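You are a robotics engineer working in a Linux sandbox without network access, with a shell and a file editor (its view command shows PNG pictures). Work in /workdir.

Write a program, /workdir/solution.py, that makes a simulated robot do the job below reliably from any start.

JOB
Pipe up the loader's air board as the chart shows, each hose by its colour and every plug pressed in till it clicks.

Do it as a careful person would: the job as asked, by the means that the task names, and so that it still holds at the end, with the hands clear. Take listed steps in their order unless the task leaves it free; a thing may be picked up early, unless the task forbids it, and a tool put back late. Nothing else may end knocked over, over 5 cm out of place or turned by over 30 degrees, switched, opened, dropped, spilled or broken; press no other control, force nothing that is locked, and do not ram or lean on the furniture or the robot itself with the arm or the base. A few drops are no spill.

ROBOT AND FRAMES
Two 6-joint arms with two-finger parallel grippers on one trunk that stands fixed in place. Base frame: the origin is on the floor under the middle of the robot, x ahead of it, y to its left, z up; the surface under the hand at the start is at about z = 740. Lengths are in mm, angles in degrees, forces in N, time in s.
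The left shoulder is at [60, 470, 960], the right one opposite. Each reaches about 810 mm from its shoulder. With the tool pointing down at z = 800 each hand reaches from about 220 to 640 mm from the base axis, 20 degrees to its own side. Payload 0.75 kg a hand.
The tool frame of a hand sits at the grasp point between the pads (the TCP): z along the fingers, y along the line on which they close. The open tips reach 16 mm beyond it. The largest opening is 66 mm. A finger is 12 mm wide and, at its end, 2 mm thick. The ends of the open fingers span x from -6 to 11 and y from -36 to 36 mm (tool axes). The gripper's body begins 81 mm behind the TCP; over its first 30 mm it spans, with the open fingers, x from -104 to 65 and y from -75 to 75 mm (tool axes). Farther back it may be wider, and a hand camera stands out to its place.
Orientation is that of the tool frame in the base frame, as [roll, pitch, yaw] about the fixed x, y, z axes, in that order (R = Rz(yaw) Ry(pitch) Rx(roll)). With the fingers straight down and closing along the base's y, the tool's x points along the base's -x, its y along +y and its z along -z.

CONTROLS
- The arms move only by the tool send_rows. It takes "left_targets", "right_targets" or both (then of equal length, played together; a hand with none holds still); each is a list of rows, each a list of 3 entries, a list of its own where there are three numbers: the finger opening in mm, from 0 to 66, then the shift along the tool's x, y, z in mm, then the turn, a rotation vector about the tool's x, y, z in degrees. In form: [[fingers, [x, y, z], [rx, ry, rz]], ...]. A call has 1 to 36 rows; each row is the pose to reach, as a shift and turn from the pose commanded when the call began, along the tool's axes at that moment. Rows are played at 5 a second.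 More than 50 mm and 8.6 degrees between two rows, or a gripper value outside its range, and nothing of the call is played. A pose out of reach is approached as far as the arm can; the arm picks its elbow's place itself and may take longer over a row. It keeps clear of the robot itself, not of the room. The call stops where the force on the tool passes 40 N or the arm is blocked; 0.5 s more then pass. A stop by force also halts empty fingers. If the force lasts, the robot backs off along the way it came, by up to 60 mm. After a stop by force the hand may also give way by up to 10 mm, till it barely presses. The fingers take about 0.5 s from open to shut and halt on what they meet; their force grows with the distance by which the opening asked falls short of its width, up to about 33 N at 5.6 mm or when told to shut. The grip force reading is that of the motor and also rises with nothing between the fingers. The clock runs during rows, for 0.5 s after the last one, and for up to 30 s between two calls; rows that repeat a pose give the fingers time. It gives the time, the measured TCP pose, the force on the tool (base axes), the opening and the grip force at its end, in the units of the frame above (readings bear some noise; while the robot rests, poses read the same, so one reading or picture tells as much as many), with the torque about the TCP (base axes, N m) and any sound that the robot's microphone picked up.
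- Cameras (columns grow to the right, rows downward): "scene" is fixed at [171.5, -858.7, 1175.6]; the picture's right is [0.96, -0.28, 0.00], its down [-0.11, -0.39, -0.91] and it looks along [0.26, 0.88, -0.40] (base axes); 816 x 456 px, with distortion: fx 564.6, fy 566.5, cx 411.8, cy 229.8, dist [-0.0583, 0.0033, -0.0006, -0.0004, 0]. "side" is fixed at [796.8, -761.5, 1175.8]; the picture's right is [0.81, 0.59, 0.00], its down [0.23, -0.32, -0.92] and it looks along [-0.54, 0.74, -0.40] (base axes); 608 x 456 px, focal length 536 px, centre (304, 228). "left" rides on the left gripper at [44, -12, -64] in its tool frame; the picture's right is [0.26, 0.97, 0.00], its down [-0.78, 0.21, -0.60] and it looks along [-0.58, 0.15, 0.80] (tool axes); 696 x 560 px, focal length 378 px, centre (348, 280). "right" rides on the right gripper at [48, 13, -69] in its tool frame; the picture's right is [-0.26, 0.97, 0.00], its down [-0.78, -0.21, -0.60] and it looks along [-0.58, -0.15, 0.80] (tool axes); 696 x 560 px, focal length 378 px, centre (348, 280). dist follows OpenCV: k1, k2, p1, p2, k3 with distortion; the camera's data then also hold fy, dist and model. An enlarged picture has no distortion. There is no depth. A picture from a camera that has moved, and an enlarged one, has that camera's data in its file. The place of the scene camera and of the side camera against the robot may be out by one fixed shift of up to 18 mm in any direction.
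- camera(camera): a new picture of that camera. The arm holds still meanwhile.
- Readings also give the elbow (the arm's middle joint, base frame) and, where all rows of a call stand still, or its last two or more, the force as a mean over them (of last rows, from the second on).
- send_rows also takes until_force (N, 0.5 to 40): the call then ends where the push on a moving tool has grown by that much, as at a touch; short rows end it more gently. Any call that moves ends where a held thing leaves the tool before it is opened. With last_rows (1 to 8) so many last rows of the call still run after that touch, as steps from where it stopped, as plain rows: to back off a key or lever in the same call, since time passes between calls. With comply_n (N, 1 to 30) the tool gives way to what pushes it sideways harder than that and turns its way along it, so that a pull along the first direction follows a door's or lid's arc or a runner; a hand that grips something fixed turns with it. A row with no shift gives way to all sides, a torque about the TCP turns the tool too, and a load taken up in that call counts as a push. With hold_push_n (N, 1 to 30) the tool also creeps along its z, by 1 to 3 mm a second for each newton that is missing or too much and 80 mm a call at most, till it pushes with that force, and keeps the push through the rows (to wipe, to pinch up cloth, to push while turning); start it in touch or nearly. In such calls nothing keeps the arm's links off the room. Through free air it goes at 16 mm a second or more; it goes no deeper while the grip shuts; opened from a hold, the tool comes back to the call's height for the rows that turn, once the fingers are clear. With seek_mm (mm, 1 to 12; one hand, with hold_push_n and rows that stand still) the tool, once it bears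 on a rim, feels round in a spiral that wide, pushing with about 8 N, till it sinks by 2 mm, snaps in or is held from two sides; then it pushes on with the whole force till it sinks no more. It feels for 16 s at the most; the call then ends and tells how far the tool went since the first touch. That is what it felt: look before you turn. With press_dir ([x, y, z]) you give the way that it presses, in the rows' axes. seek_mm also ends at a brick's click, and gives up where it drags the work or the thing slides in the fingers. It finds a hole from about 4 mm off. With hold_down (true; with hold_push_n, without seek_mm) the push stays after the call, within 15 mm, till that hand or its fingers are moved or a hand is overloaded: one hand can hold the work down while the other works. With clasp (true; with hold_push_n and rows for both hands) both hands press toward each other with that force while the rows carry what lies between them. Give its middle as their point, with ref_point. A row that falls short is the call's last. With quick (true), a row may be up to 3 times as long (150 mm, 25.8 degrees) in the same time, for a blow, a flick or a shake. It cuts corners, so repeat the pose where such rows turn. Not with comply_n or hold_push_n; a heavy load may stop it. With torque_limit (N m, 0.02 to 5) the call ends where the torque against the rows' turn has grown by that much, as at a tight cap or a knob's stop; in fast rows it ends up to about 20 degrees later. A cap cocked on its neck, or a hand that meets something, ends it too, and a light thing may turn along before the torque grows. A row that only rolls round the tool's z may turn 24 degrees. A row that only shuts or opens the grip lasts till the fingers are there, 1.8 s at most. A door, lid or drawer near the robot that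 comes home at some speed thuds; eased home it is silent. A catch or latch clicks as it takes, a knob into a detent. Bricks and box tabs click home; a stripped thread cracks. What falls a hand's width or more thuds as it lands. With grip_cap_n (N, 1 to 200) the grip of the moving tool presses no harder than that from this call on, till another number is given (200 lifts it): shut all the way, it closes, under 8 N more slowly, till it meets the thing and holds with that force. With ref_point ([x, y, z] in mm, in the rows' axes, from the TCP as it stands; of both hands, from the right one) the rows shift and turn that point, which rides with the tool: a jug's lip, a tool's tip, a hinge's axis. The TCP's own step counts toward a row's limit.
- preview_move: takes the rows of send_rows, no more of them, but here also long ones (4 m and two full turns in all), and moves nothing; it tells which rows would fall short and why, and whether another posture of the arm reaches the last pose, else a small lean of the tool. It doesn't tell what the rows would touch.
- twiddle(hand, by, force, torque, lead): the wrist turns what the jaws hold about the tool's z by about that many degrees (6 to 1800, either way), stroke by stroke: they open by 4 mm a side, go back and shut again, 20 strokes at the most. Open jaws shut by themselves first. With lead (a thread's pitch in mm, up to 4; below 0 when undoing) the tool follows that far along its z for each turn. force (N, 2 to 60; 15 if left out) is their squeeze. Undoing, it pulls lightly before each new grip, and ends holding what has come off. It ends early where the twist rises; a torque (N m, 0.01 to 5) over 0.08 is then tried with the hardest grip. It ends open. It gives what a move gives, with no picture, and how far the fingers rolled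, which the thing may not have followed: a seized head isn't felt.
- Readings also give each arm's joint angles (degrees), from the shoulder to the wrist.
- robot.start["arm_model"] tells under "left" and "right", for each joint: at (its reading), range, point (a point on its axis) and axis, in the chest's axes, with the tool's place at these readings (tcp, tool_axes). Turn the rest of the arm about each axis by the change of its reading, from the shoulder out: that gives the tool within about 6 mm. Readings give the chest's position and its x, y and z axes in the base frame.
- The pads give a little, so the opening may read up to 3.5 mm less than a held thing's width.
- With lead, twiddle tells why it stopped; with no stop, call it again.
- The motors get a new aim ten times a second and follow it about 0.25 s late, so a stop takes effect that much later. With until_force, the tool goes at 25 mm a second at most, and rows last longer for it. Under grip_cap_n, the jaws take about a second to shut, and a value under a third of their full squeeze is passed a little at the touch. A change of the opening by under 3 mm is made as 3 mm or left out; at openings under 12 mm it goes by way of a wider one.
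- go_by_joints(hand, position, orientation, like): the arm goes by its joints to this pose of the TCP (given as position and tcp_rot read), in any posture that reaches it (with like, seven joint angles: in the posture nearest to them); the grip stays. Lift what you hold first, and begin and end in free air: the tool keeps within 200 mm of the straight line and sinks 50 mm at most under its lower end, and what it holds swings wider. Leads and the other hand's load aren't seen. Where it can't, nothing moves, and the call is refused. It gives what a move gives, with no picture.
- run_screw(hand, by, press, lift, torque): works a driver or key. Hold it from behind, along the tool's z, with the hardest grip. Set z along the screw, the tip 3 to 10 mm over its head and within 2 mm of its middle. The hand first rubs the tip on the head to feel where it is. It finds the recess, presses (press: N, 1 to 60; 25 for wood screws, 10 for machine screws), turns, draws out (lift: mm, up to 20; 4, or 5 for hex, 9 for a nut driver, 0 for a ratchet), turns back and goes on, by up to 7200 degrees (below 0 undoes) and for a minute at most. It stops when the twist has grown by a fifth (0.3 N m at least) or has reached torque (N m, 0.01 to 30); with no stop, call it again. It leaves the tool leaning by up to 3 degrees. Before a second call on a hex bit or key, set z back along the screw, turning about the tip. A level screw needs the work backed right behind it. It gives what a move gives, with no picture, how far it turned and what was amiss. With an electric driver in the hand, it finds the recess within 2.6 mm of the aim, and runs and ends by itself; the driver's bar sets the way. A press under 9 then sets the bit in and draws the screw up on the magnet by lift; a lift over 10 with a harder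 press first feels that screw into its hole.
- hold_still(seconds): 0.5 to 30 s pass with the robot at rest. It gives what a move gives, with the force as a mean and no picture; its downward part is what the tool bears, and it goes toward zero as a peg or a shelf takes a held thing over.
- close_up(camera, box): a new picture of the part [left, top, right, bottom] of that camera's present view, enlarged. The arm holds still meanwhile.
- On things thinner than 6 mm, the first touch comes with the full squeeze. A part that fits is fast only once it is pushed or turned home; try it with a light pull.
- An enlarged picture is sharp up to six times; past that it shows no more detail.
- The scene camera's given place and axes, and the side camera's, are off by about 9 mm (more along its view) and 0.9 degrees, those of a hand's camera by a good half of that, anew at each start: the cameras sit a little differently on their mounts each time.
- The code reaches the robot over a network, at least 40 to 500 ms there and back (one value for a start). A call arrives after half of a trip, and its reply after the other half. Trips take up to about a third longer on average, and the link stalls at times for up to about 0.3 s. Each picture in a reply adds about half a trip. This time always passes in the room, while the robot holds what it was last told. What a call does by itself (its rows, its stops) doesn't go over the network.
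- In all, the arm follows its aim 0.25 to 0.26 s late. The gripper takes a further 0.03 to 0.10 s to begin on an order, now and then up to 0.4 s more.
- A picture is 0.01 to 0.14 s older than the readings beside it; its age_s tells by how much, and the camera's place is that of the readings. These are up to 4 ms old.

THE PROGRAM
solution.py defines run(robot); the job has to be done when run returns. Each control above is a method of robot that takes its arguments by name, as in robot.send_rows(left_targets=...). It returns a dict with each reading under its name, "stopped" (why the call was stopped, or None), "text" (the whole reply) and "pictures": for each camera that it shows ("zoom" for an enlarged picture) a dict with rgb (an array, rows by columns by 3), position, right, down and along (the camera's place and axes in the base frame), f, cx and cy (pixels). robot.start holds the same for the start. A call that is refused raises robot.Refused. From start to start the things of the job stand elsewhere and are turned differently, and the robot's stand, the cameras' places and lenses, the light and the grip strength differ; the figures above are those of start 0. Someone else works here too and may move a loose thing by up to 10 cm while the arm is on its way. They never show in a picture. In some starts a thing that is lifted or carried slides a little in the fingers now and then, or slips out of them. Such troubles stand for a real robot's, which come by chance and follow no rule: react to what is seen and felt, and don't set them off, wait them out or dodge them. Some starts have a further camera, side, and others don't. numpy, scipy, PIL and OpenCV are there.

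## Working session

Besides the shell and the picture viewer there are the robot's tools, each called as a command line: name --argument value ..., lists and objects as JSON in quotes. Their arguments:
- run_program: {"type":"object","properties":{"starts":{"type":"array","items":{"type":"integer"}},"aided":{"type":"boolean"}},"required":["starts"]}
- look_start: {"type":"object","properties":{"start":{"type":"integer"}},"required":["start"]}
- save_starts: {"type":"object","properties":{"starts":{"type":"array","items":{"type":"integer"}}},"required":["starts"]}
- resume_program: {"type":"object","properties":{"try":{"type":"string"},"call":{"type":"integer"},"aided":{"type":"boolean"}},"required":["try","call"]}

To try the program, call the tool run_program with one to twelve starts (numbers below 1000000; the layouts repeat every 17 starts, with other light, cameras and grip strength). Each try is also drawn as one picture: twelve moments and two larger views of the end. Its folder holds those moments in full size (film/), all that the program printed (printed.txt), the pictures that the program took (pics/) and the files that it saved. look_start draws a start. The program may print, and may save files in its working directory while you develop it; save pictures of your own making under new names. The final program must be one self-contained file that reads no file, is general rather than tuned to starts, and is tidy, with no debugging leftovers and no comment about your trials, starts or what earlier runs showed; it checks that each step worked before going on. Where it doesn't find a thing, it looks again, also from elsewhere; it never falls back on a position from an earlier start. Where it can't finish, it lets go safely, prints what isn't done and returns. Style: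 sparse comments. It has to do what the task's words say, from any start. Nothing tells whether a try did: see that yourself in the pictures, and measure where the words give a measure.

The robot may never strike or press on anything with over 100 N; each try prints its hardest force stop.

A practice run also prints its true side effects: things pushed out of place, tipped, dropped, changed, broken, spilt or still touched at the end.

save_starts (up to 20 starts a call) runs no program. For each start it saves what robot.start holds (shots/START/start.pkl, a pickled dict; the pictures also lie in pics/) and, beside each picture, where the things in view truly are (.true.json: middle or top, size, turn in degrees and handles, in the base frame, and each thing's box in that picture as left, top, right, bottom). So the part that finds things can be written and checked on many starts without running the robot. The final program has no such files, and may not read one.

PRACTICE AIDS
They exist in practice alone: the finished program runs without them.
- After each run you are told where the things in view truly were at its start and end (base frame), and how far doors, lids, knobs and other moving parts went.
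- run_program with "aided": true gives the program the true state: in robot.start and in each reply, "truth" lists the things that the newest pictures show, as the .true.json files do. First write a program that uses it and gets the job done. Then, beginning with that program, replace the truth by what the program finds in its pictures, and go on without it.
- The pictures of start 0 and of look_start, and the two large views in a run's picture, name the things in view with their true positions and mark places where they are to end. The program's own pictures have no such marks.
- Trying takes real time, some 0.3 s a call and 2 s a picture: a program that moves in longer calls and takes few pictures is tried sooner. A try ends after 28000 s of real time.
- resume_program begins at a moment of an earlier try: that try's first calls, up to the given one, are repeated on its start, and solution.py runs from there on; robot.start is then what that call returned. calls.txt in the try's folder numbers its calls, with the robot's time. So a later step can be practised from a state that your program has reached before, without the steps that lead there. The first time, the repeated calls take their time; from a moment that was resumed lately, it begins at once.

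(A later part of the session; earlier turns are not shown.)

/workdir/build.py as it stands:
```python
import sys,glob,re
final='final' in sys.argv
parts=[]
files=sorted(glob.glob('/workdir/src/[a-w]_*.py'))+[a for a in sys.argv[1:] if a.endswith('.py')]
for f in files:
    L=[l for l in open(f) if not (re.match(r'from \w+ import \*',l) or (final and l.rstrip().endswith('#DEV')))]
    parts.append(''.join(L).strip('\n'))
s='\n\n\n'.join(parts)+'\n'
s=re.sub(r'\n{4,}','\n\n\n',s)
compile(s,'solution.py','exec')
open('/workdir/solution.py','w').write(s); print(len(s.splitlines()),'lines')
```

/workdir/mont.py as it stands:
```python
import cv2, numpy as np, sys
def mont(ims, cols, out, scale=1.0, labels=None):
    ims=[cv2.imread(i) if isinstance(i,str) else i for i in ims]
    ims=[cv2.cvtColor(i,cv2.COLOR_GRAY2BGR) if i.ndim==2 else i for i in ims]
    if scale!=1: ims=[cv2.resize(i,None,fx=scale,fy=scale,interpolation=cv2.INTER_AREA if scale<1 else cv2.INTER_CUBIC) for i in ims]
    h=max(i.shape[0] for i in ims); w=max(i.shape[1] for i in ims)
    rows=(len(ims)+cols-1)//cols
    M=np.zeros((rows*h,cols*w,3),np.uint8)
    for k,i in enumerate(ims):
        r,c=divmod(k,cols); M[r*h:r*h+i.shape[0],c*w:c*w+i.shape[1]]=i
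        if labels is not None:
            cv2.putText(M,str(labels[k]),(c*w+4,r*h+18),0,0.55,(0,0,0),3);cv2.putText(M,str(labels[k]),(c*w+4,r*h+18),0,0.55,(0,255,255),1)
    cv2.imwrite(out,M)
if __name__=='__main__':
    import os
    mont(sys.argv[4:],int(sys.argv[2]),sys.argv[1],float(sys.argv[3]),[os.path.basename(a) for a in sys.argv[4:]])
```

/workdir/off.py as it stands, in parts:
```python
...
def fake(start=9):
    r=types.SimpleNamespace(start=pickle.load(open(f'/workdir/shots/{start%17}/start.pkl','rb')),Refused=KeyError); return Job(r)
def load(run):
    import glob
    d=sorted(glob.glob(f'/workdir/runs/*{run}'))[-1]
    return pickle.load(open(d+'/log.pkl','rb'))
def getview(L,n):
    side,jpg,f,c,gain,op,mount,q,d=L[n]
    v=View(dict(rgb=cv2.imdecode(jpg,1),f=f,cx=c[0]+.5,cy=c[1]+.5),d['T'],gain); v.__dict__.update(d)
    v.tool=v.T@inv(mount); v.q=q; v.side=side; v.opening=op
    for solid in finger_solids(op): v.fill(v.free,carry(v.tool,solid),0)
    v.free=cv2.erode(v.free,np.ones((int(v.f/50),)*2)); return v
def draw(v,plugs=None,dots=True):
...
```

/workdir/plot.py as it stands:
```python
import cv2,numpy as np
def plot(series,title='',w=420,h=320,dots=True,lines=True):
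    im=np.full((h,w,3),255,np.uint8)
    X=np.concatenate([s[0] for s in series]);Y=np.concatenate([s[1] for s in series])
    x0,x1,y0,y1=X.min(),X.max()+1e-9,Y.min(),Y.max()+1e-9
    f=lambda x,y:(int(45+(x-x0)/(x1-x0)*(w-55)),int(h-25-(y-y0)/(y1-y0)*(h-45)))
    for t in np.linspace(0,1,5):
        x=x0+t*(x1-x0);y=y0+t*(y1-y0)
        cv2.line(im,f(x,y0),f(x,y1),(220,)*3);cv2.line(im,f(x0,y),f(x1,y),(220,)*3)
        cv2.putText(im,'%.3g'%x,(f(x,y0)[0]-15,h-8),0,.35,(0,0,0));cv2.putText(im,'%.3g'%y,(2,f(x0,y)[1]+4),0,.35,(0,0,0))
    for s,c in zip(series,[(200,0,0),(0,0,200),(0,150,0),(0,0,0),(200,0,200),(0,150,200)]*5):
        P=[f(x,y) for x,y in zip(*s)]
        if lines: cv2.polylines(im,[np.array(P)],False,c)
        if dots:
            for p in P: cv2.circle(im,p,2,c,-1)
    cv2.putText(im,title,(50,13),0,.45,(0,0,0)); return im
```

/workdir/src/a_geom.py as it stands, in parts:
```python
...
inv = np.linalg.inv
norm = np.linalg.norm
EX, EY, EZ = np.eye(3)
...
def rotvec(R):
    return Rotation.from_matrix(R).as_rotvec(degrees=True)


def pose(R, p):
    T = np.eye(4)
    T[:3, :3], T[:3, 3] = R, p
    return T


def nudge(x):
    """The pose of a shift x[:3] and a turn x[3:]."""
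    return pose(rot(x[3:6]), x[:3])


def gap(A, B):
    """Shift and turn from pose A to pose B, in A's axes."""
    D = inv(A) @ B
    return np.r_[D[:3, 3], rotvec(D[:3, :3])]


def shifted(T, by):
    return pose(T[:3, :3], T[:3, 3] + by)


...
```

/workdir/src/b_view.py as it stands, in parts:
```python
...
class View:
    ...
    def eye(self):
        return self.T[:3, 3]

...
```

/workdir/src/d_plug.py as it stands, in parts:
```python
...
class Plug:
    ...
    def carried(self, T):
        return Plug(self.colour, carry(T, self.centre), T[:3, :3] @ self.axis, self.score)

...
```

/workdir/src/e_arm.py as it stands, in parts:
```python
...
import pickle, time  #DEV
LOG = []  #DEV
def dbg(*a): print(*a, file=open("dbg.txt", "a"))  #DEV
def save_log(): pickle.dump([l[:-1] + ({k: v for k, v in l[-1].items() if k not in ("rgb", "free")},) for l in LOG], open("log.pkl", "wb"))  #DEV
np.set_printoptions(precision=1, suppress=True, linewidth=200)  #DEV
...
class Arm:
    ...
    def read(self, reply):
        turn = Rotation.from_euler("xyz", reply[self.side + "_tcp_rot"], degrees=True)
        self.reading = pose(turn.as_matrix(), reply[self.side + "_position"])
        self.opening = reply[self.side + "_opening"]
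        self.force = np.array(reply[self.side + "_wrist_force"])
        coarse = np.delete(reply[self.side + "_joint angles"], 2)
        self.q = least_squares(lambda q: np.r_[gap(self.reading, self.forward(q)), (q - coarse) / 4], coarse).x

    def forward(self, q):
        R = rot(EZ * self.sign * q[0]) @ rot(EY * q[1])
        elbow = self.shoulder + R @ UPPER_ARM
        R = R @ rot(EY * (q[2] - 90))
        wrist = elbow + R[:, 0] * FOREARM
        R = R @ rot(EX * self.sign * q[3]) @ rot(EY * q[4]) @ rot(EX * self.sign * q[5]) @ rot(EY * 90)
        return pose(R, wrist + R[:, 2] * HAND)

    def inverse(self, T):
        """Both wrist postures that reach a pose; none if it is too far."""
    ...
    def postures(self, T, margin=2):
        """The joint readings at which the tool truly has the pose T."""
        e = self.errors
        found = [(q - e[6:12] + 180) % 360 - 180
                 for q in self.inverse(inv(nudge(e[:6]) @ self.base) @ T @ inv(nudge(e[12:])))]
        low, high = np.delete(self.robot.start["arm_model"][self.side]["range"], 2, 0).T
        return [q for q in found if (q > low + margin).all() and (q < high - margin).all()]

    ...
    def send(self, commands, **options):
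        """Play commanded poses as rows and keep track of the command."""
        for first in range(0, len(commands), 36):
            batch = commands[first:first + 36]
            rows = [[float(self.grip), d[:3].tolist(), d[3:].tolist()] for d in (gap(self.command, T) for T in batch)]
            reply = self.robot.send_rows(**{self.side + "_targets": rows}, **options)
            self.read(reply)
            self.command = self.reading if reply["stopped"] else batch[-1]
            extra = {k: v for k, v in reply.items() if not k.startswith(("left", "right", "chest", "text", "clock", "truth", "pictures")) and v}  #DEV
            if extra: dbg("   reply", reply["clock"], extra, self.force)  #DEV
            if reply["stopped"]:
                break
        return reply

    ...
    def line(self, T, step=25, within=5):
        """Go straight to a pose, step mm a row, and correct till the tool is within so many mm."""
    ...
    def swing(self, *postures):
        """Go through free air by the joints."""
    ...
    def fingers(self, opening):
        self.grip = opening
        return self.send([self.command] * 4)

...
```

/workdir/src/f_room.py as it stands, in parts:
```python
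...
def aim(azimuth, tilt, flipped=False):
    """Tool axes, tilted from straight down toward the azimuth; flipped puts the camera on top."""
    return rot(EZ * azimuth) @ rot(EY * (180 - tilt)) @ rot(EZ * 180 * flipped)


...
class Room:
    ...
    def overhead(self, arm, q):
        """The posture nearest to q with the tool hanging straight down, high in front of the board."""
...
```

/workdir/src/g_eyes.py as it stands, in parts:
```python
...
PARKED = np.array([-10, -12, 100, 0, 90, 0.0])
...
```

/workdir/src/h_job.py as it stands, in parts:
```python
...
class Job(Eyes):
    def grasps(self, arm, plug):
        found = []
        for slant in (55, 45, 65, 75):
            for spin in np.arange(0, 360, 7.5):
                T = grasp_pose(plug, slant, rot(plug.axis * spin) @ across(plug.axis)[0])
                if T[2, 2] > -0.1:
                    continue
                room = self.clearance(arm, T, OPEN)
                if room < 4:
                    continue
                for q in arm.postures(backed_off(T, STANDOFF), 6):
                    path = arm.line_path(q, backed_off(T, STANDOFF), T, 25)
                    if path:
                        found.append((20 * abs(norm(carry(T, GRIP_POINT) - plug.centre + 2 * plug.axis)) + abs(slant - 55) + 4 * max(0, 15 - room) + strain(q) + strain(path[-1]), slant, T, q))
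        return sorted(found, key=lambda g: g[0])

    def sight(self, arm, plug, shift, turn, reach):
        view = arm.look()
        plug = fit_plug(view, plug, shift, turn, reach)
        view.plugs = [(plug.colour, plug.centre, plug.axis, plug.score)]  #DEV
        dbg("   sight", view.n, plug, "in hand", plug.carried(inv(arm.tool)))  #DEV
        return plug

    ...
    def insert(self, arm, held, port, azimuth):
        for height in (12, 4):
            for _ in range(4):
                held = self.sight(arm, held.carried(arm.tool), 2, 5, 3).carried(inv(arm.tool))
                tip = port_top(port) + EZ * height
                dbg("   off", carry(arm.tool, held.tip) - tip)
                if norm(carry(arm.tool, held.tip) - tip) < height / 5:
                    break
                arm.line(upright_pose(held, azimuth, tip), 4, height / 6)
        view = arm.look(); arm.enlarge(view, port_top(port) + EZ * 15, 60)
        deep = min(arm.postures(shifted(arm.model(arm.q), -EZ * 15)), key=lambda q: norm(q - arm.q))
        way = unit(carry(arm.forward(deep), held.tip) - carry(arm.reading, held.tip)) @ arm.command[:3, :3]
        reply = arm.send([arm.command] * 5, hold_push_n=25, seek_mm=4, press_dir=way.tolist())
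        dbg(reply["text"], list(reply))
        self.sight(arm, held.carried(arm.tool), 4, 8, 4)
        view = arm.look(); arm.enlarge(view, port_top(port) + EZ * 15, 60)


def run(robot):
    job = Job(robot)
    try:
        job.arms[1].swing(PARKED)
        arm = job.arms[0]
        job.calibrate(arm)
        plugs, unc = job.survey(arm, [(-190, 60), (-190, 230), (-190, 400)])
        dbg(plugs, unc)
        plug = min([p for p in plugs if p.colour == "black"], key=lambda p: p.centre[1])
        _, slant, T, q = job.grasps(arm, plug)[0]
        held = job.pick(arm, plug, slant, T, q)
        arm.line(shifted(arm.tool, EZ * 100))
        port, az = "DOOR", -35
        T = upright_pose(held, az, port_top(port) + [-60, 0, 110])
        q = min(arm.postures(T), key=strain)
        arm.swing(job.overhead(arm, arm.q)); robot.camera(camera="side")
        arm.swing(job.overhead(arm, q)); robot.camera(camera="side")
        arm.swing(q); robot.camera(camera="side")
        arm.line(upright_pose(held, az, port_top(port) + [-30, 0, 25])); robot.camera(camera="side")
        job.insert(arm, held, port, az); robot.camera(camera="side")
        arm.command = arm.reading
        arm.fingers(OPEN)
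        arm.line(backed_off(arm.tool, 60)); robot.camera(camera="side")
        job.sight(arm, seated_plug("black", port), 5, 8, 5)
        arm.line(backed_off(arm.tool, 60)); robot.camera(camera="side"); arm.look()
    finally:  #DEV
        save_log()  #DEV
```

```bash
cd /workdir && grep -c '!!' runs/012_start9/dbg.txt; sed -n '/^\[</,$p' runs/012_start9/dbg.txt | tail -n +2 | grep -v '^right_\|^chest' | cut -c1-420
```

```text
0
   swing left [  16.1   15.5  126.8   -5.1   25.6 -157.9] [-0.4 -0.1 -0.2  0.7 -0.3 -0.7]
   look 10 left met 0.00 [-0.   0.1  0.1 -0.  -0.   0. ]
   sight 10 <black [-104.2  320.5  -44.4] [100   2   0] 0.90> in hand <black [ 1.5 -0.1 58.3] [96  0 26] 0.90>
   follow 85.7 5 [-1  1 -1 -1 -1  1] [ 44 -12 -35  12  34  18] [ 1.2 -3.4  1.8]
   follow 86.9 1 [-1  1  1 -1 -1 -1] [ 43   9 -33  -2 -10  -6] [ 1.7 -3.6  0.7]
   follow 88.1 1 [-1 -1  1  0  1  1] [-17   8 -14  79   3 -92] [ 0.6  0.1 -0.2]
   look 11 left met 0.00 [ 0. -0.  0.  0.  0.  0.]
   sight 11 <black [-104.5  320.5  -44.8] [100   2   1] 0.84> in hand <black [ 3.5  0.  22. ] [97  0 24] 0.84>
   follow 90.4 5 [ 1  1  1 -1 -1  1] [  1  -1 -13  81  30 -92] [-0.2 -0.6  0.3]
   look 12 left met 0.00 [ 0. -0.  0.  0. -0. -0.]
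   sight 12 <black [-104.2  320.5  -44.8] [100   3   3] 0.79> in hand <black [ 4.9 -0.6 12.3] [97 -1 23] 0.79>
gripped 13.6
   look 13 left met 0.00 [ 0. -0.  0. -0. -0.  0.]
   sight 13 <black [-104.4  319.3  -44.7] [100   2   5] 0.78> in hand <black [ 4.7  0.2 12. ] [98  0 22] 0.78>
   follow 94.5 5 [-1 -1 -1  1  1 -1] [-12   8  54  66 -11   7] [-3.6  0.6 -3.2]
   swing left [  15.7   -5.3  109.2    5.    76.8 -166. ] [-0.1  0.2 -0.2  0.1  0.   0.1]
   swing left [35.8  6.5 94.7  4.7 79.5 -2.8] [ 0.  -0.2  0.2 -1.2  0.   0.4]
   swing left [ 24.9  13.3 136.3  -6.4 -46.9   0.8] [-0.   0.1  0.  -0.9  0.6  0.7]
   follow 115.1 4 [-1  1 -1 -1 -1 -1] [ 35  41 -76 -15   3  47] [ 1.5 -4.6  0. ]
   look 14 left met 0.00 [-0.1  0.  -0.3 -0.  -0.   0. ]
   sight 14 <black [-28.7 170.4  51.8] [   2   -1 -100] 0.81> in hand <black [ 5.   0.1 11.9] [97  1 23] 0.81>
   off [-28.1  -4.8  12.8]
   follow 118.1 8 [-1  1 -1 -1  1  1] [-32  13 -14 -43 -14  28] [ 1.1  1.4 -0.2]
   look 15 left met 0.00 [-0.1 -0.2 -0.2 -0.1 -0.1 -0. ]
   sight 15 <black [  1.  176.5  38.8] [   0   -1 -100] 0.77> in hand <black [ 5.1  0.2 11.8] [97  1 24] 0.77>
   off [ 1.   1.2 -0.2]
   look 16 left met 0.00 [-0.1 -0.3 -0.1 -0.1 -0.  -0. ]
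   sight 16 <black [  1.  176.5  38.8] [   0   -1 -100] 0.77> in hand <black [ 5.2  0.2 11.8] [97  1 24] 0.77>
   off [1.  1.2 7.8]
   follow 120.0 2 [ 1  1 -1  1 -1 -1] [ 13 -21  11 -10 -46  21] [-0.7 -1.7  2.9]
   follow 121.2 1 [-1  1 -1  1  1 -1] [-11  -3 -18 -65  29  25] [ 0.3 -0.8  0.1]
   follow 122.5 1 [ 1  1  1  1 -1 -1] [  6  11  -8  18  18 -25] [ 0.2 -0.  -1.1]
   look 17 left met 0.24 [-0.2 -0.7 -0.5 -0.3 -0.1  0.3]
   sight 17 <black [ -0.3 175.1  29.6] [   3    0 -100] 0.73> in hand <black [ 5.5 -0.  11.4] [96  3 27] 0.73>
   off [ 0.6  0.2 -1.4]
   follow 123.9 1 [-1 -1 -1 -1  1  1] [ -5  36 -15 -43  50  53] [-0.7 -0.1 -4.4]
   follow 125.3 2 [ 1 -1  1  1 -1 -1] [ -5  21  19 -32   0  17] [-1.9  0.3 -3.1]
   follow 126.5 1 [ 1 -1 -1  1  0 -1] [ 17 -17  18  52   3 -10] [-0.5 -0.   0.7]
   look 18 left met 0.31 [-0.  -0.6  0.6  0.   0.  -0. ]
   sight 18 <black [  0.2 174.8  32. ] [  -4    1 -100] 0.84> in hand <black [ 5.   0.1 11.9] [97  1 23] 0.84>
   off [-0.8 -0.1  1. ]
   follow 128.0 1 [ 1  1  1  1 -1 -1] [  6 -72  23   9  40   9] [-0.  -0.1  4. ]
   follow 129.4 2 [-1  1 -1 -1 -1 -1] [ 11 -29  20  18  12   0] [-0.7 -0.2  1.3]
   follow 130.6 1 [-1  1 -1 -1 -1  0] [ 6 -7 -1 14 11  1] [ 0.1 -0.2  0.4]
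   look 19 left met 0.21 [-0.3 -0.5  0.4  0.   0.  -0. ]
   sight 19 <black [  1.  174.2  31.9] [   4   -2 -100] 0.49> in hand <black [ 4.3  0.2 12.7] [96  2 28] 0.49>
   off [ 2.1 -1.3  0.9]
   follow 132.1 1 [-1 -1  0 -1  1  1] [ -4  32  -6   0 -48   0] [ 0.1  0.1 -1. ]
   follow 133.3 1 [ 1 -1  1  0  1  0] [ -8  12  -3 -19 -14   2] [-0.   0.1 -0.6]
   look 20 left met 0.22 [-0.4 -0.5 -0.2 -0.   0.2  0.1]
   reply 138.9 {'stopped': 'stopped in row 5 (left hand): it sank and bears again, or is held from two sides; the commanded pose is now the measured one', 'the left tool went since the first touch': [3.0, -2.2, -5.8], 'stopped in row 5 (left hand)': 'it sank and bears again, or is held from two sides; the commanded pose is now the measured one'} [-4.5  3.  -1.4]
clock: 138.9
left_position: [547.9, 257.4, 816.2]
left_tcp_rot: [168.4, 78.1, 137.3]
left_wrist_force: [-4.5, 3.0, -1.4]
left_mean force: [-8.96, 2.91, 11.26]
left_moment: [-0.11, -0.31, -0.07]
left_opening: 13.3
left_gripper_force: 32.8
left_joint angles: [19.3, 42.3, 0.0, 119.6, -12.9, -60.6, 1.6]
left_elbow: [292.1, 388.9, 1142.0]
left joints allow a turn about the tool's z of: [170.0, -170.0]
the left tool went since the first touch: [3.0, -2.2, -5.8]
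stopped in row 5 (left hand): it sank and bears again, or is held from two sides; the commanded pose is now the measured one ['stopped', 'text', 'clock', 'left_position', 'left_tcp_rot', 'left_wrist_force', 'left_mean force', 'left_moment', 'left_opening', 'left_gripper_force', 'left_joint angles', 'left_elbow', 'right_position', 'right_tcp_rot', 'right_wrist_force', 'right_mean force', 'right_moment', 'right_opening
   look 22 left met 0.26 [-0.4 -0.  -0.5 -0.   0.  -0. ]
   sight 22 <black [  2.4 173.6  19. ] [  -6    5 -100] 0.73> in hand <black [ 4.8  0.  10.2] [99  2 12] 0.73>
   look 23 left met 0.26 [-0.4 -0.  -0.5 -0.   0.  -0. ]
   follow 142.9 3 [-1 -1  1 -1 -1 -1] [-19 -72  36 -38 -51 -16] [-0.3  0.3  6. ]
   follow 144.2 1 [ 1  1 -1  1  1  1] [-19 -13  30 -37  34 -22] [-1.6  1.1 -1.4]
   look 25 left met 0.42 [-0.3 -0.5 -0.6  0.   0.  -0. ]
   sight 25 <black [  1.8 173.7  14.7] [   2    0 -100] 0.44> in hand <black [ 6.1  0.  72.4] [97  3 23] 0.44>
   follow 146.2 3 [-1 -1  1 -1 -1 -1] [ 65 -93 -11 101  27  -4] [ 2.5 -2.1  6.2]
   follow 147.4 1 [-1  1  1 -1 -1  1] [ 21 -44  17  39 -43  17] [ 0.3 -0.5  4. ]
   look 26 left met 0.42 [ 0.1 -0.3  0.   0.1  0.  -0.1]
```

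```bash
cd /workdir && python3 - <<'EOF'
from off import *
import glob
L=load('012_start9')
ims=[draw(getview(L,n)) for n in (15,20,21,22,24,25)]
ims+=[cv2.resize(cv2.imread(f)[60:400,60:483],(696,560)) for f in sorted(glob.glob('/workdir/runs/012_start9/pics/*side.png'))[2:] ][:4]+[cv2.resize(cv2.imread(sorted(glob.glob('/workdir/runs/012_start9/pics/*side.png'))[-1])[60:400,60:483],(696,560)),draw(getview(L,26))]
mont(ims,4,'/workdir/tmp/a.png',.62)
EOF
```

```text
(no output)
```

View /workdir/tmp/a.png

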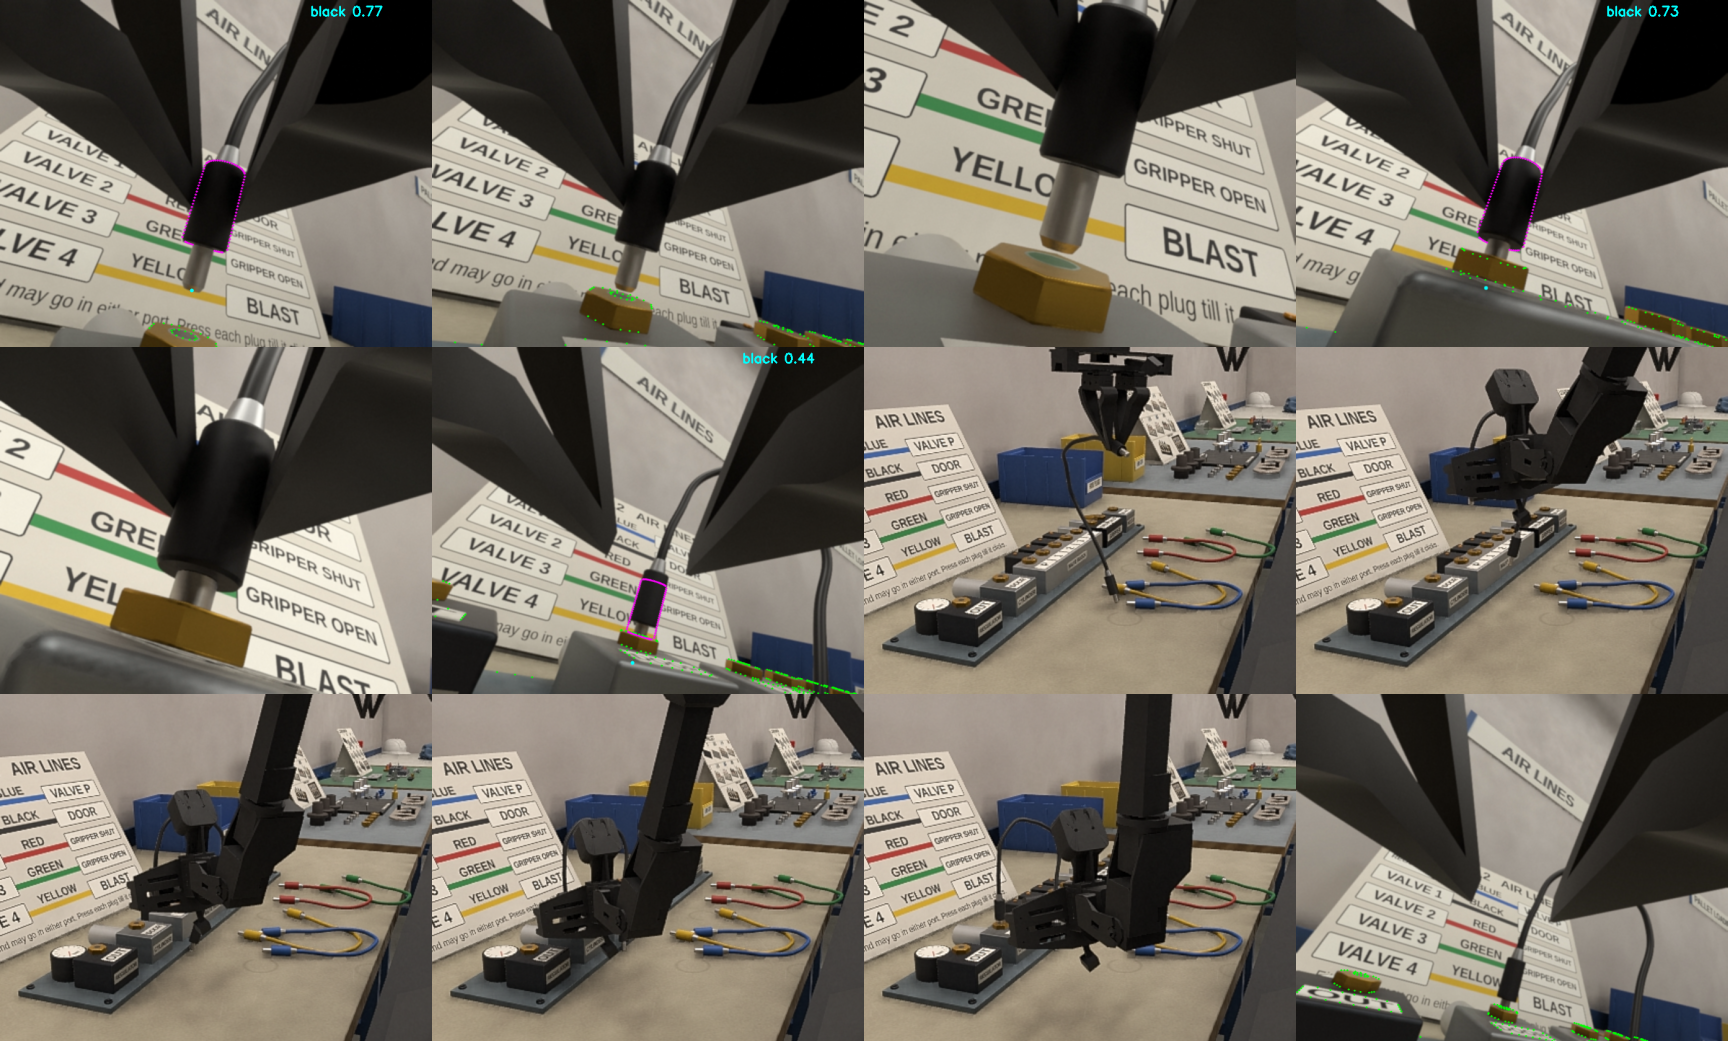

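```bash
cd /workdir && python3 - <<'EOF'
p='src/e_arm.py'; s=open(p).read()
s=s.replace('''            extra = {k''','''            KLOG.append((self.side, self.q, self.command, self.force, reply[self.side + "_moment"], reply["stopped"]))  #DEV
            extra = {k''').replace('LOG = []  #DEV','LOG, KLOG = [], []  #DEV').replace('def save_log(): ','def save_log(): pickle.dump(KLOG, open("k.pkl", "wb")); ').replace('"truth", "pictures"))','"truth", "pictures", "stopped in", "stops"))')
open(p,'w').write(s)
p='src/h_job.py'; s=open(p).read()
s=s.replace('(55, 45, 65, 75)','(55,)').replace('''        dbg(reply["text"], list(reply))
''','''        for f in (10, 18, 25, 30):
            reply = arm.send([arm.command] * 10, hold_push_n=f, press_dir=way.tolist())
            dbg(f, arm.force, reply["left_moment"], gap(arm.reading, arm.command))
            held = self.sight(arm, held.carried(arm.tool), 4, 8, 4).carried(inv(arm.tool))
        arm.send([arm.reading @ nudge(gap(arm.reading, arm.command) * t) for t in (0.7, 0.4, 0, 0)])
''').replace('        arm.command = arm.reading\n','')
open(p,'w').write(s)
EOF
python3 build.py
```

```text
1042 lines
```

run_program --starts '[9]'

```text
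start 9: the program ran to its end; ended at 180 s after 85 calls; force stops 1, the hardest at 40 N; side effects: none; picture: runs/013_start9/film.png
truly, at the start (base frame, mm): blue air hose middle [284.0, 75.0, 746.0]; blue hose plug middle [352.0, 146.0, 747.0], turned -73.0 degrees; blue hose plug middle [388.0, 81.0, 748.0], turned -62.0 degrees; black air hose middle [338.0, 416.0, 744.0]; black hose plug middle [432.0, 466.0, 747.0], turned -89.0 degrees; black hose plug middle [433.0, 370.0, 747.0], turned -89.0 degrees; red air hose middle [328.0, -142.0, 749.0]; red hose plug middle [413.0, -92.0, 747.0], turned -79.0 degrees; red hose plug middle [431.0, -186.0, 747.0], turned -80.0 degrees; green air hose middle [257.0, -202.0, 744.0]; green hose plug middle [362.0, -192.0, 747.0], turned -112.0 degrees; green hose plug middle [327.0, -281.0, 747.0], turned -112.0 degrees; yellow air hose middle [303.0, 66.0, 744.0]; yellow hose plug middle [409.0, 102.0, 747.0], turned -100.0 degrees; yellow hose plug middle [377.0, -21.0, 747.0], turned -115.0 degrees
truly, at the end (base frame, mm): blue air hose middle [284.0, 75.0, 746.0]; blue hose plug middle [352.0, 146.0, 747.0], turned -73.0 degrees; blue hose plug middle [388.0, 81.0, 748.0], turned -62.0 degrees; black air hose middle [533.0, 97.0, 785.0]; black hose plug middle [455.0, 160.0, 751.0], turned 20.0 degrees; black hose plug middle [547.0, 205.0, 794.0], turned 20.0 degrees; red air hose middle [328.0, -142.0, 749.0]; red hose plug middle [413.0, -92.0, 747.0], turned -79.0 degrees; red hose plug middle [431.0, -186.0, 747.0], turned -80.0 degrees; green air hose middle [257.0, -202.0, 744.0]; green hose plug middle [362.0, -192.0, 747.0], turned -112.0 degrees; green hose plug middle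 [327.0, -281.0, 747.0], turned -112.0 degrees; yellow air hose middle [303.0, 66.0, 744.0]; yellow hose plug middle [409.0, 102.0, 747.0], turned -100.0 degrees; yellow hose plug middle [377.0, -21.0, 747.0], turned -115.0 degrees; hose chart middle [776.0, 156.0, 873.0], turned -97.0 degrees
```

```bash
cd /workdir; sed -n '/^gripped/,$p' runs/013_start9/dbg.txt | grep -v 'follow\|swing' | cut -c1-320; python3 - <<'EOF'
from off import *
from plot import plot
j=fake(); a=j.arms[0]
K=pickle.load(open('/workdir/runs/013_start9/k.pkl','rb')); X=[];Y=[]
for side,q,C,F,M,st in K:
    if st: continue
    T=a.forward(q); J=np.array([np.r_[(a.forward(q+d)-T)[:3,3]/1000,np.radians(rotvec(a.forward(q+d)[:3,:3]@T[:3,:3].T))]/np.radians(.01) for d in np.eye(6)*.01])
    X.append(min(a.inverse(C),key=lambda p:norm(p-q))-q); Y.append(-J@np.r_[F,M])
X=np.array(X);Y=np.array(Y)
mont([plot([(X[:,k],Y[:,k]),(X[-12:,k],Y[-12:,k])],'j%d'%k,lines=False) for k in range(6)],3,'/workdir/tmp/a.png',1)
EOF
```

```text
gripped 13.6
   look 13 left met 0.00 [-0.1  0.2  0.1 -0.1 -0.   0. ]
   sight 13 <black [-103.6  320.3  -44. ] [100   2   0] 0.91> in hand <black [ 3.6  0.1 12.5] [84 -1 55] 0.91>
   look 14 left met 0.58 [-0.1 -0.   0.2  0.   0.1  0.1]
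   sight 14 <black [-32.4 174.5  50.4] [  -1    0 -100] 0.91> in hand <black [ 3.8  0.1 12.7] [84  0 54] 0.91>
   off [-32.5  -0.4  11.4]
   look 15 left met 0.57 [-0.1  0.   0.1  0.1 -0.1 -0.1]
   sight 15 <black [ -0.8 173.   38.4] [   0    0 -100] 0.90> in hand <black [ 3.8  0.1 12.7] [84  0 55] 0.90>
   off [-0.8 -1.9 -0.6]
   look 16 left met 0.57 [ 0.1  0.   0.2  0.  -0.  -0. ]
   sight 16 <black [ -0.7 173.   38.4] [   0    0 -100] 0.90> in hand <black [ 3.8  0.1 12.7] [84  0 55] 0.90>
   off [-0.7 -1.9  7.4]
   look 17 left met 0.50 [-0.  -0.3  0.1  0.  -0.  -0. ]
   sight 17 <black [  0.7 175.6  31.5] [   0    0 -100] 0.90> in hand <black [ 3.8  0.1 12.7] [84  0 55] 0.90>
   off [0.7 0.5 0.5]
   look 18 left met 0.52 [ 0.2  0.1 -0.2 -0.  -0.   0. ]
   sight 18 <black [  0.1 175.   31.2] [   0    1 -100] 0.90> in hand <black [ 3.8  0.1 12.7] [84  0 54] 0.90>
   off [0.2 0.2 0.2]
   look 19 left met 0.51 [-0.   0.1  0.1 -0.  -0.   0. ]
   reply 160.8 {'the left tool went since the first touch': [-3.2, 0.6, -2.5]} [17.5 -7.1  8.4]
10 [ 8.8 -3.3 13.9] [-0.03, -0.18, 0.01] [-20.1   1.7  -6.6   0.3   3.6   0.1]
   look 21 left met 0.40 [-0.   0.  -0.1  0.1  0.1 -0. ]
   sight 21 <black [  1.1 171.9  27.2] [  -2    3 -100] 0.86> in hand <black [ 2.   0.1 11.5] [90  1 43] 0.86>
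18 [-5.2  2.8 27.5] [0.19, 0.32, 0.01] [-20.1   1.2  -7.1   0.2   4.3  -0. ]
   look 22 left met 0.40 [-0.3 -0.  -0.4 -0.   0.1 -0.1]
   sight 22 <black [  1.8 171.8  27.2] [  -3    4 -100] 0.89> in hand <black [ 2.   0.1 11.4] [91  1 41] 0.89>
25 [-12.3   5.   35.8] [0.14, 0.27, 0.11] [-20.3   1.  -10.1   0.4   5.8  -0.2]
   look 23 left met 0.36 [-0.3 -0.2 -0.3 -0.   0.  -0.1]
   sight 23 <black [  4.4 170.   27.3] [-12  11 -99] 0.87> in hand <black [ 0.8  0.1 10.7] [96  1 28] 0.87>
   reply 172.3 {'stopped': 'stopped in row 10 (left hand): the force on the tool passed its limit at 40 N (the readings are from after the stop); the commanded pose is now the measured one'} [-4.3  1.2  0.5]
30 [-4.3  1.2  0.5] [-0.12, -0.16, 0.05] [ 0.  0. -0.  0.  0. -0.]
   look 24 left met 0.25 [-0.4 -0.1 -1.  -0.  -0.2 -0.1]
   sight 24 <black [  4.8 166.3   6.3] [ -5  23 -97] 0.26> in hand <black [ 2.7 -2.3  7.3] [96 14 24] 0.26>
   look 25 left met 0.23 [-0.2 -0.2 -1.  -0.1 -0.1 -0.1]
   sight 25 <black [  1.3 168.    6.2] [  0  25 -97] 0.32> in hand <black [ 4.5 -2.8  3.8] [94 19 27] 0.32>
   look 26 left met 0.24 [-0.2 -0.2 -1.  -0.1 -0.1 -0.1]
   look 28 left met 0.44 [-0.2 -0.2 -0.3  0.1  0.  -0.1]
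   sight 28 <black [  0.7 172.6  13.7] [   6    2 -100] 0.26> in hand <black [ 0.3 -2.1 58.1] [89  4 45] 0.26>
   look 29 left met 0.44 [ 0.2 -0.1  0.1  0.  -0.  -0. ]Traceback (most recent call last):
  File "<stdin>", line 8, in <module>
ValueError: min() iterable argument is empty
```

View /workdir/tmp/a.png

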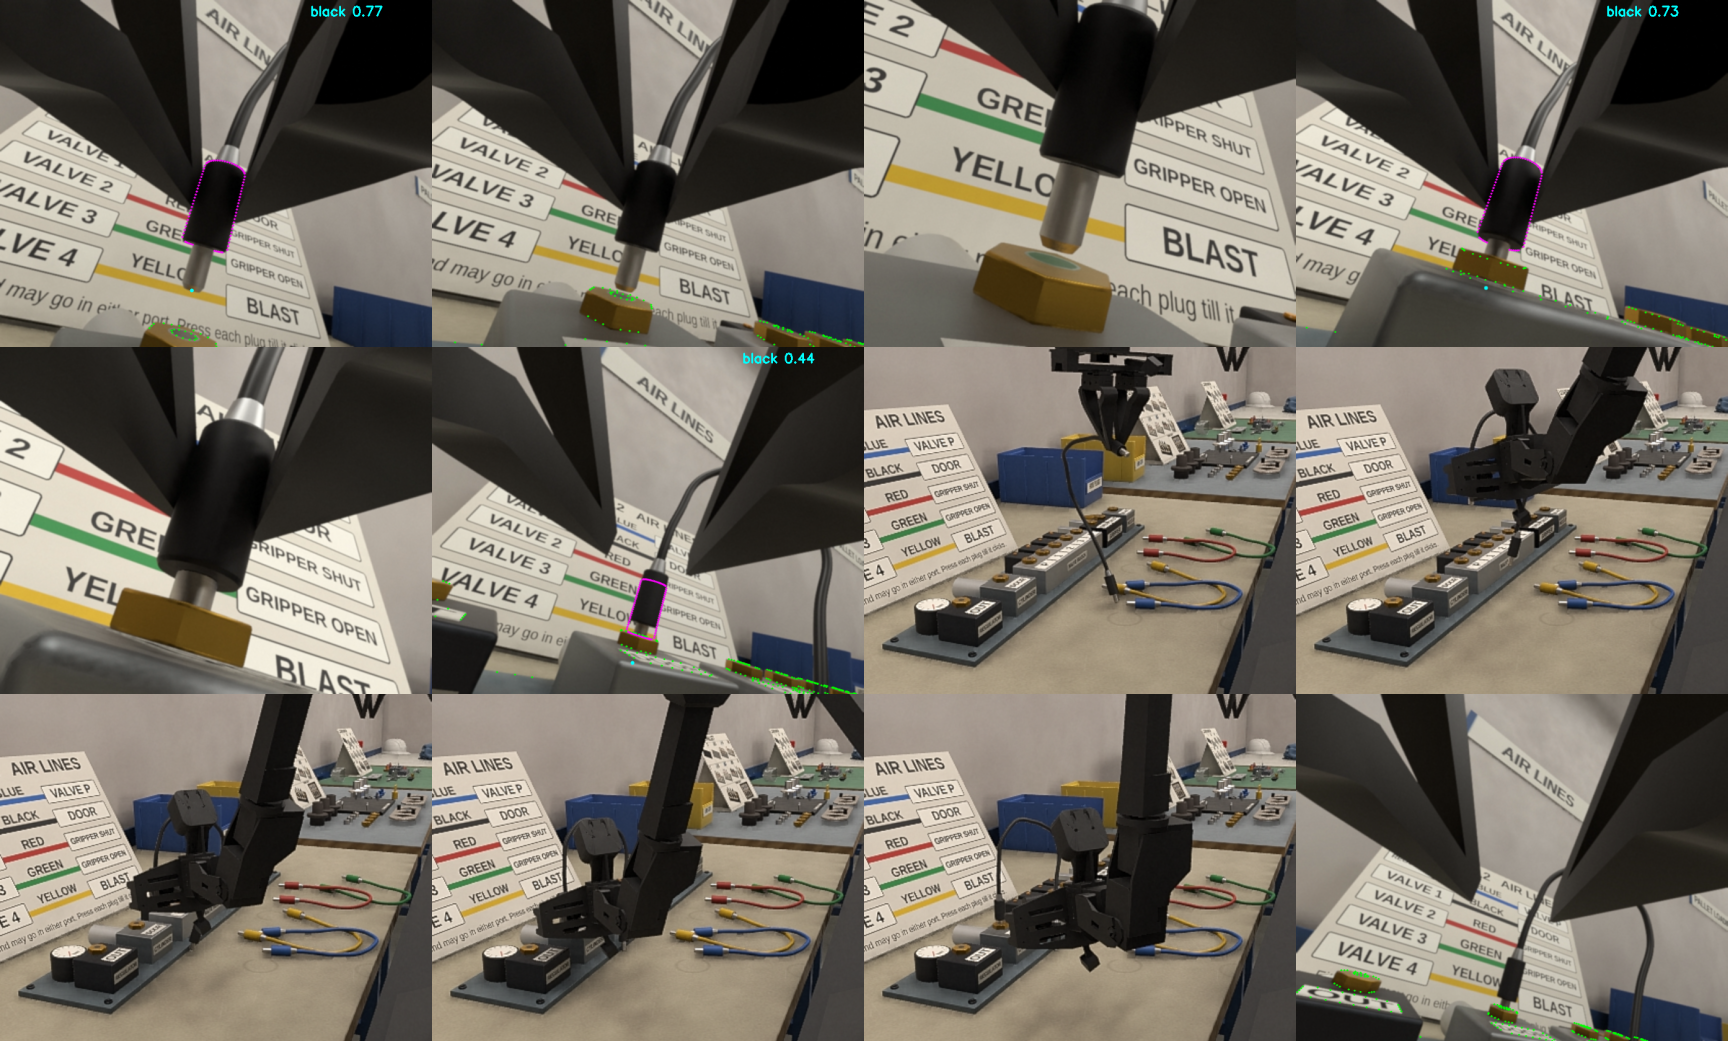

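```bash
cd /workdir && cat > kplot.py <<'EOF'
import sys; run_=sys.argv[1]
from off import *
from plot import plot
j=fake()
K=pickle.load(open(f'/workdir/runs/{run_}/k.pkl','rb')); X=[];Y=[]
for side,q,C,F,M,st in K:
    if st: continue
    a=j.arms[side=='right']
    T=a.forward(q); J=np.array([np.r_[(a.forward(q+d)-T)[:3,3]/1000,np.radians(rotvec(a.forward(q+d)[:3,:3]@T[:3,:3].T))]/np.radians(.01) for d in np.eye(6)*.01])
    X.append(min(a.inverse(C),key=lambda p:norm(p-q))-q); Y.append(-J@np.r_[F,M])
X=np.array(X);Y=np.array(Y)
mont([plot([(X[:,k],Y[:,k]),(X[-12:,k],Y[-12:,k])],'j%d'%k,lines=False,w=360,h=260) for k in range(6)],3,'/workdir/tmp/k.png',1)
EOF
python3 kplot.py 013_start9
```

```text
(no output)
```

View /workdir/tmp/k.png

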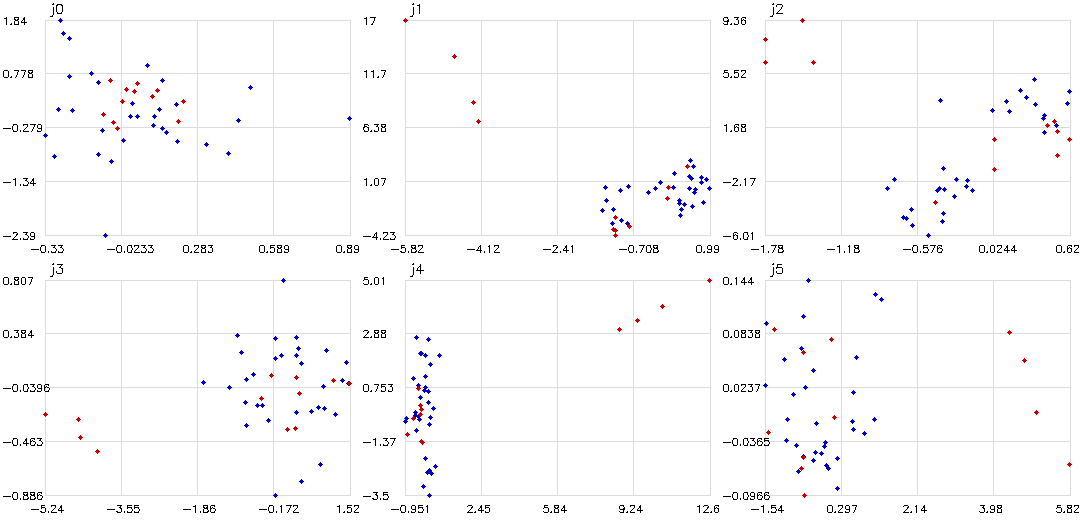

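```bash
cd /workdir && sed -i 's/self.slack = np.array(.*/self.slack = np.array([[-0.2, -1.3, -0.45, -0.3, -0.3, -0.2], [0.2, 0.6, 0.4, 0.3, 0.3, 0.2]])/' src/e_arm.py && sed -i 's/self.force = np.array(reply\[self.side + "_wrist_force"\])/self.force = np.array(reply.get(self.side + "_mean force", reply[self.side + "_wrist_force"]))/' src/e_arm.py && cat > src/x_fric.py <<'EOF'
def run(robot):
    job = Job(robot)
    job.arms[1].swing(PARKED)
    arm = job.arms[0]; arm.fingers(0)
    for T0 in (pose(aim(-10,50),[-10,450,-15]), pose(aim(40,50),[-10,450,-15])):
        q=min(arm.postures(T0),key=strain); arm.swing(job.overhead(arm,q),q)
        for k in range(14):
            arm.send([shifted(arm.command,-EZ*4)]*3)
            if arm.force[2]>24: break
        for d in (EX,-EX,-EX,EX,EY,-EY,-EY,EY):
            for k in range(2): arm.send([shifted(arm.command,d*4)]*3)
        for k in range(8): arm.send([shifted(arm.command,EZ*6)]*3)
        arm.line(shifted(arm.tool,EZ*60))
    save_log()
EOF
python3 build.py src/x_fric.py; sed -i 's/Y.append(-J@np.r_\[F,M\])/Y.append(-J[:,:3]@F)/; s/\[-12:,k\]/[-34:,k]/g; s/lines=False/lines=True/' kplot.py
```

```text
1058 lines
```

run_program --starts '[1]'

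```text
start 1: the program ran to its end; ended at 100 s after 70 calls; force stops 2, the hardest at 40 N; side effects: none; picture: runs/014_start1/film.png
truly, at the start (base frame, mm): blue air hose middle [301.0, 120.0, 744.0]; blue hose plug middle [394.0, 172.0, 747.0], turned -88.0 degrees; blue hose plug middle [397.0, 76.0, 747.0], turned -88.0 degrees; black air hose middle [331.0, 286.0, 744.0]; black hose plug middle [431.0, 322.0, 747.0], turned -97.0 degrees; black hose plug middle [419.0, 227.0, 747.0], turned -97.0 degrees; red air hose middle [314.0, -162.0, 744.0]; red hose plug middle [418.0, -144.0, 747.0], turned -107.0 degrees; red hose plug middle [390.0, -236.0, 747.0], turned -107.0 degrees; green air hose middle [278.0, -358.0, 744.0]; green hose plug middle [383.0, -351.0, 747.0], turned -113.0 degrees; green hose plug middle [346.0, -439.0, 747.0], turned -113.0 degrees; yellow air hose middle [307.0, -14.0, 744.0]; yellow hose plug middle [411.0, 10.0, 747.0], turned -104.0 degrees; yellow hose plug middle [387.0, -84.0, 747.0], turned -104.0 degrees
truly, at the end (base frame, mm): blue air hose middle [301.0, 120.0, 744.0]; blue hose plug middle [394.0, 172.0, 747.0], turned -88.0 degrees; blue hose plug middle [397.0, 76.0, 747.0], turned -88.0 degrees; black air hose middle [331.0, 286.0, 744.0]; black hose plug middle [431.0, 322.0, 747.0], turned -97.0 degrees; black hose plug middle [419.0, 227.0, 747.0], turned -97.0 degrees; red air hose middle [314.0, -162.0, 744.0]; red hose plug middle [418.0, -144.0, 747.0], turned -107.0 degrees; red hose plug middle [390.0, -236.0, 747.0], turned -107.0 degrees; green air hose middle [278.0, -358.0, 744.0]; green hose plug middle [383.0, -351.0, 747.0], turned -113.0 degrees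; green hose plug middle [346.0, -439.0, 747.0], turned -113.0 degrees; yellow air hose middle [307.0, -14.0, 744.0]; yellow hose plug middle [411.0, 10.0, 747.0], turned -104.0 degrees; yellow hose plug middle [387.0, -84.0, 747.0], turned -104.0 degrees
```

```bash
cd /workdir && python3 kplot.py 014_start1
```

```text
(no output)
```

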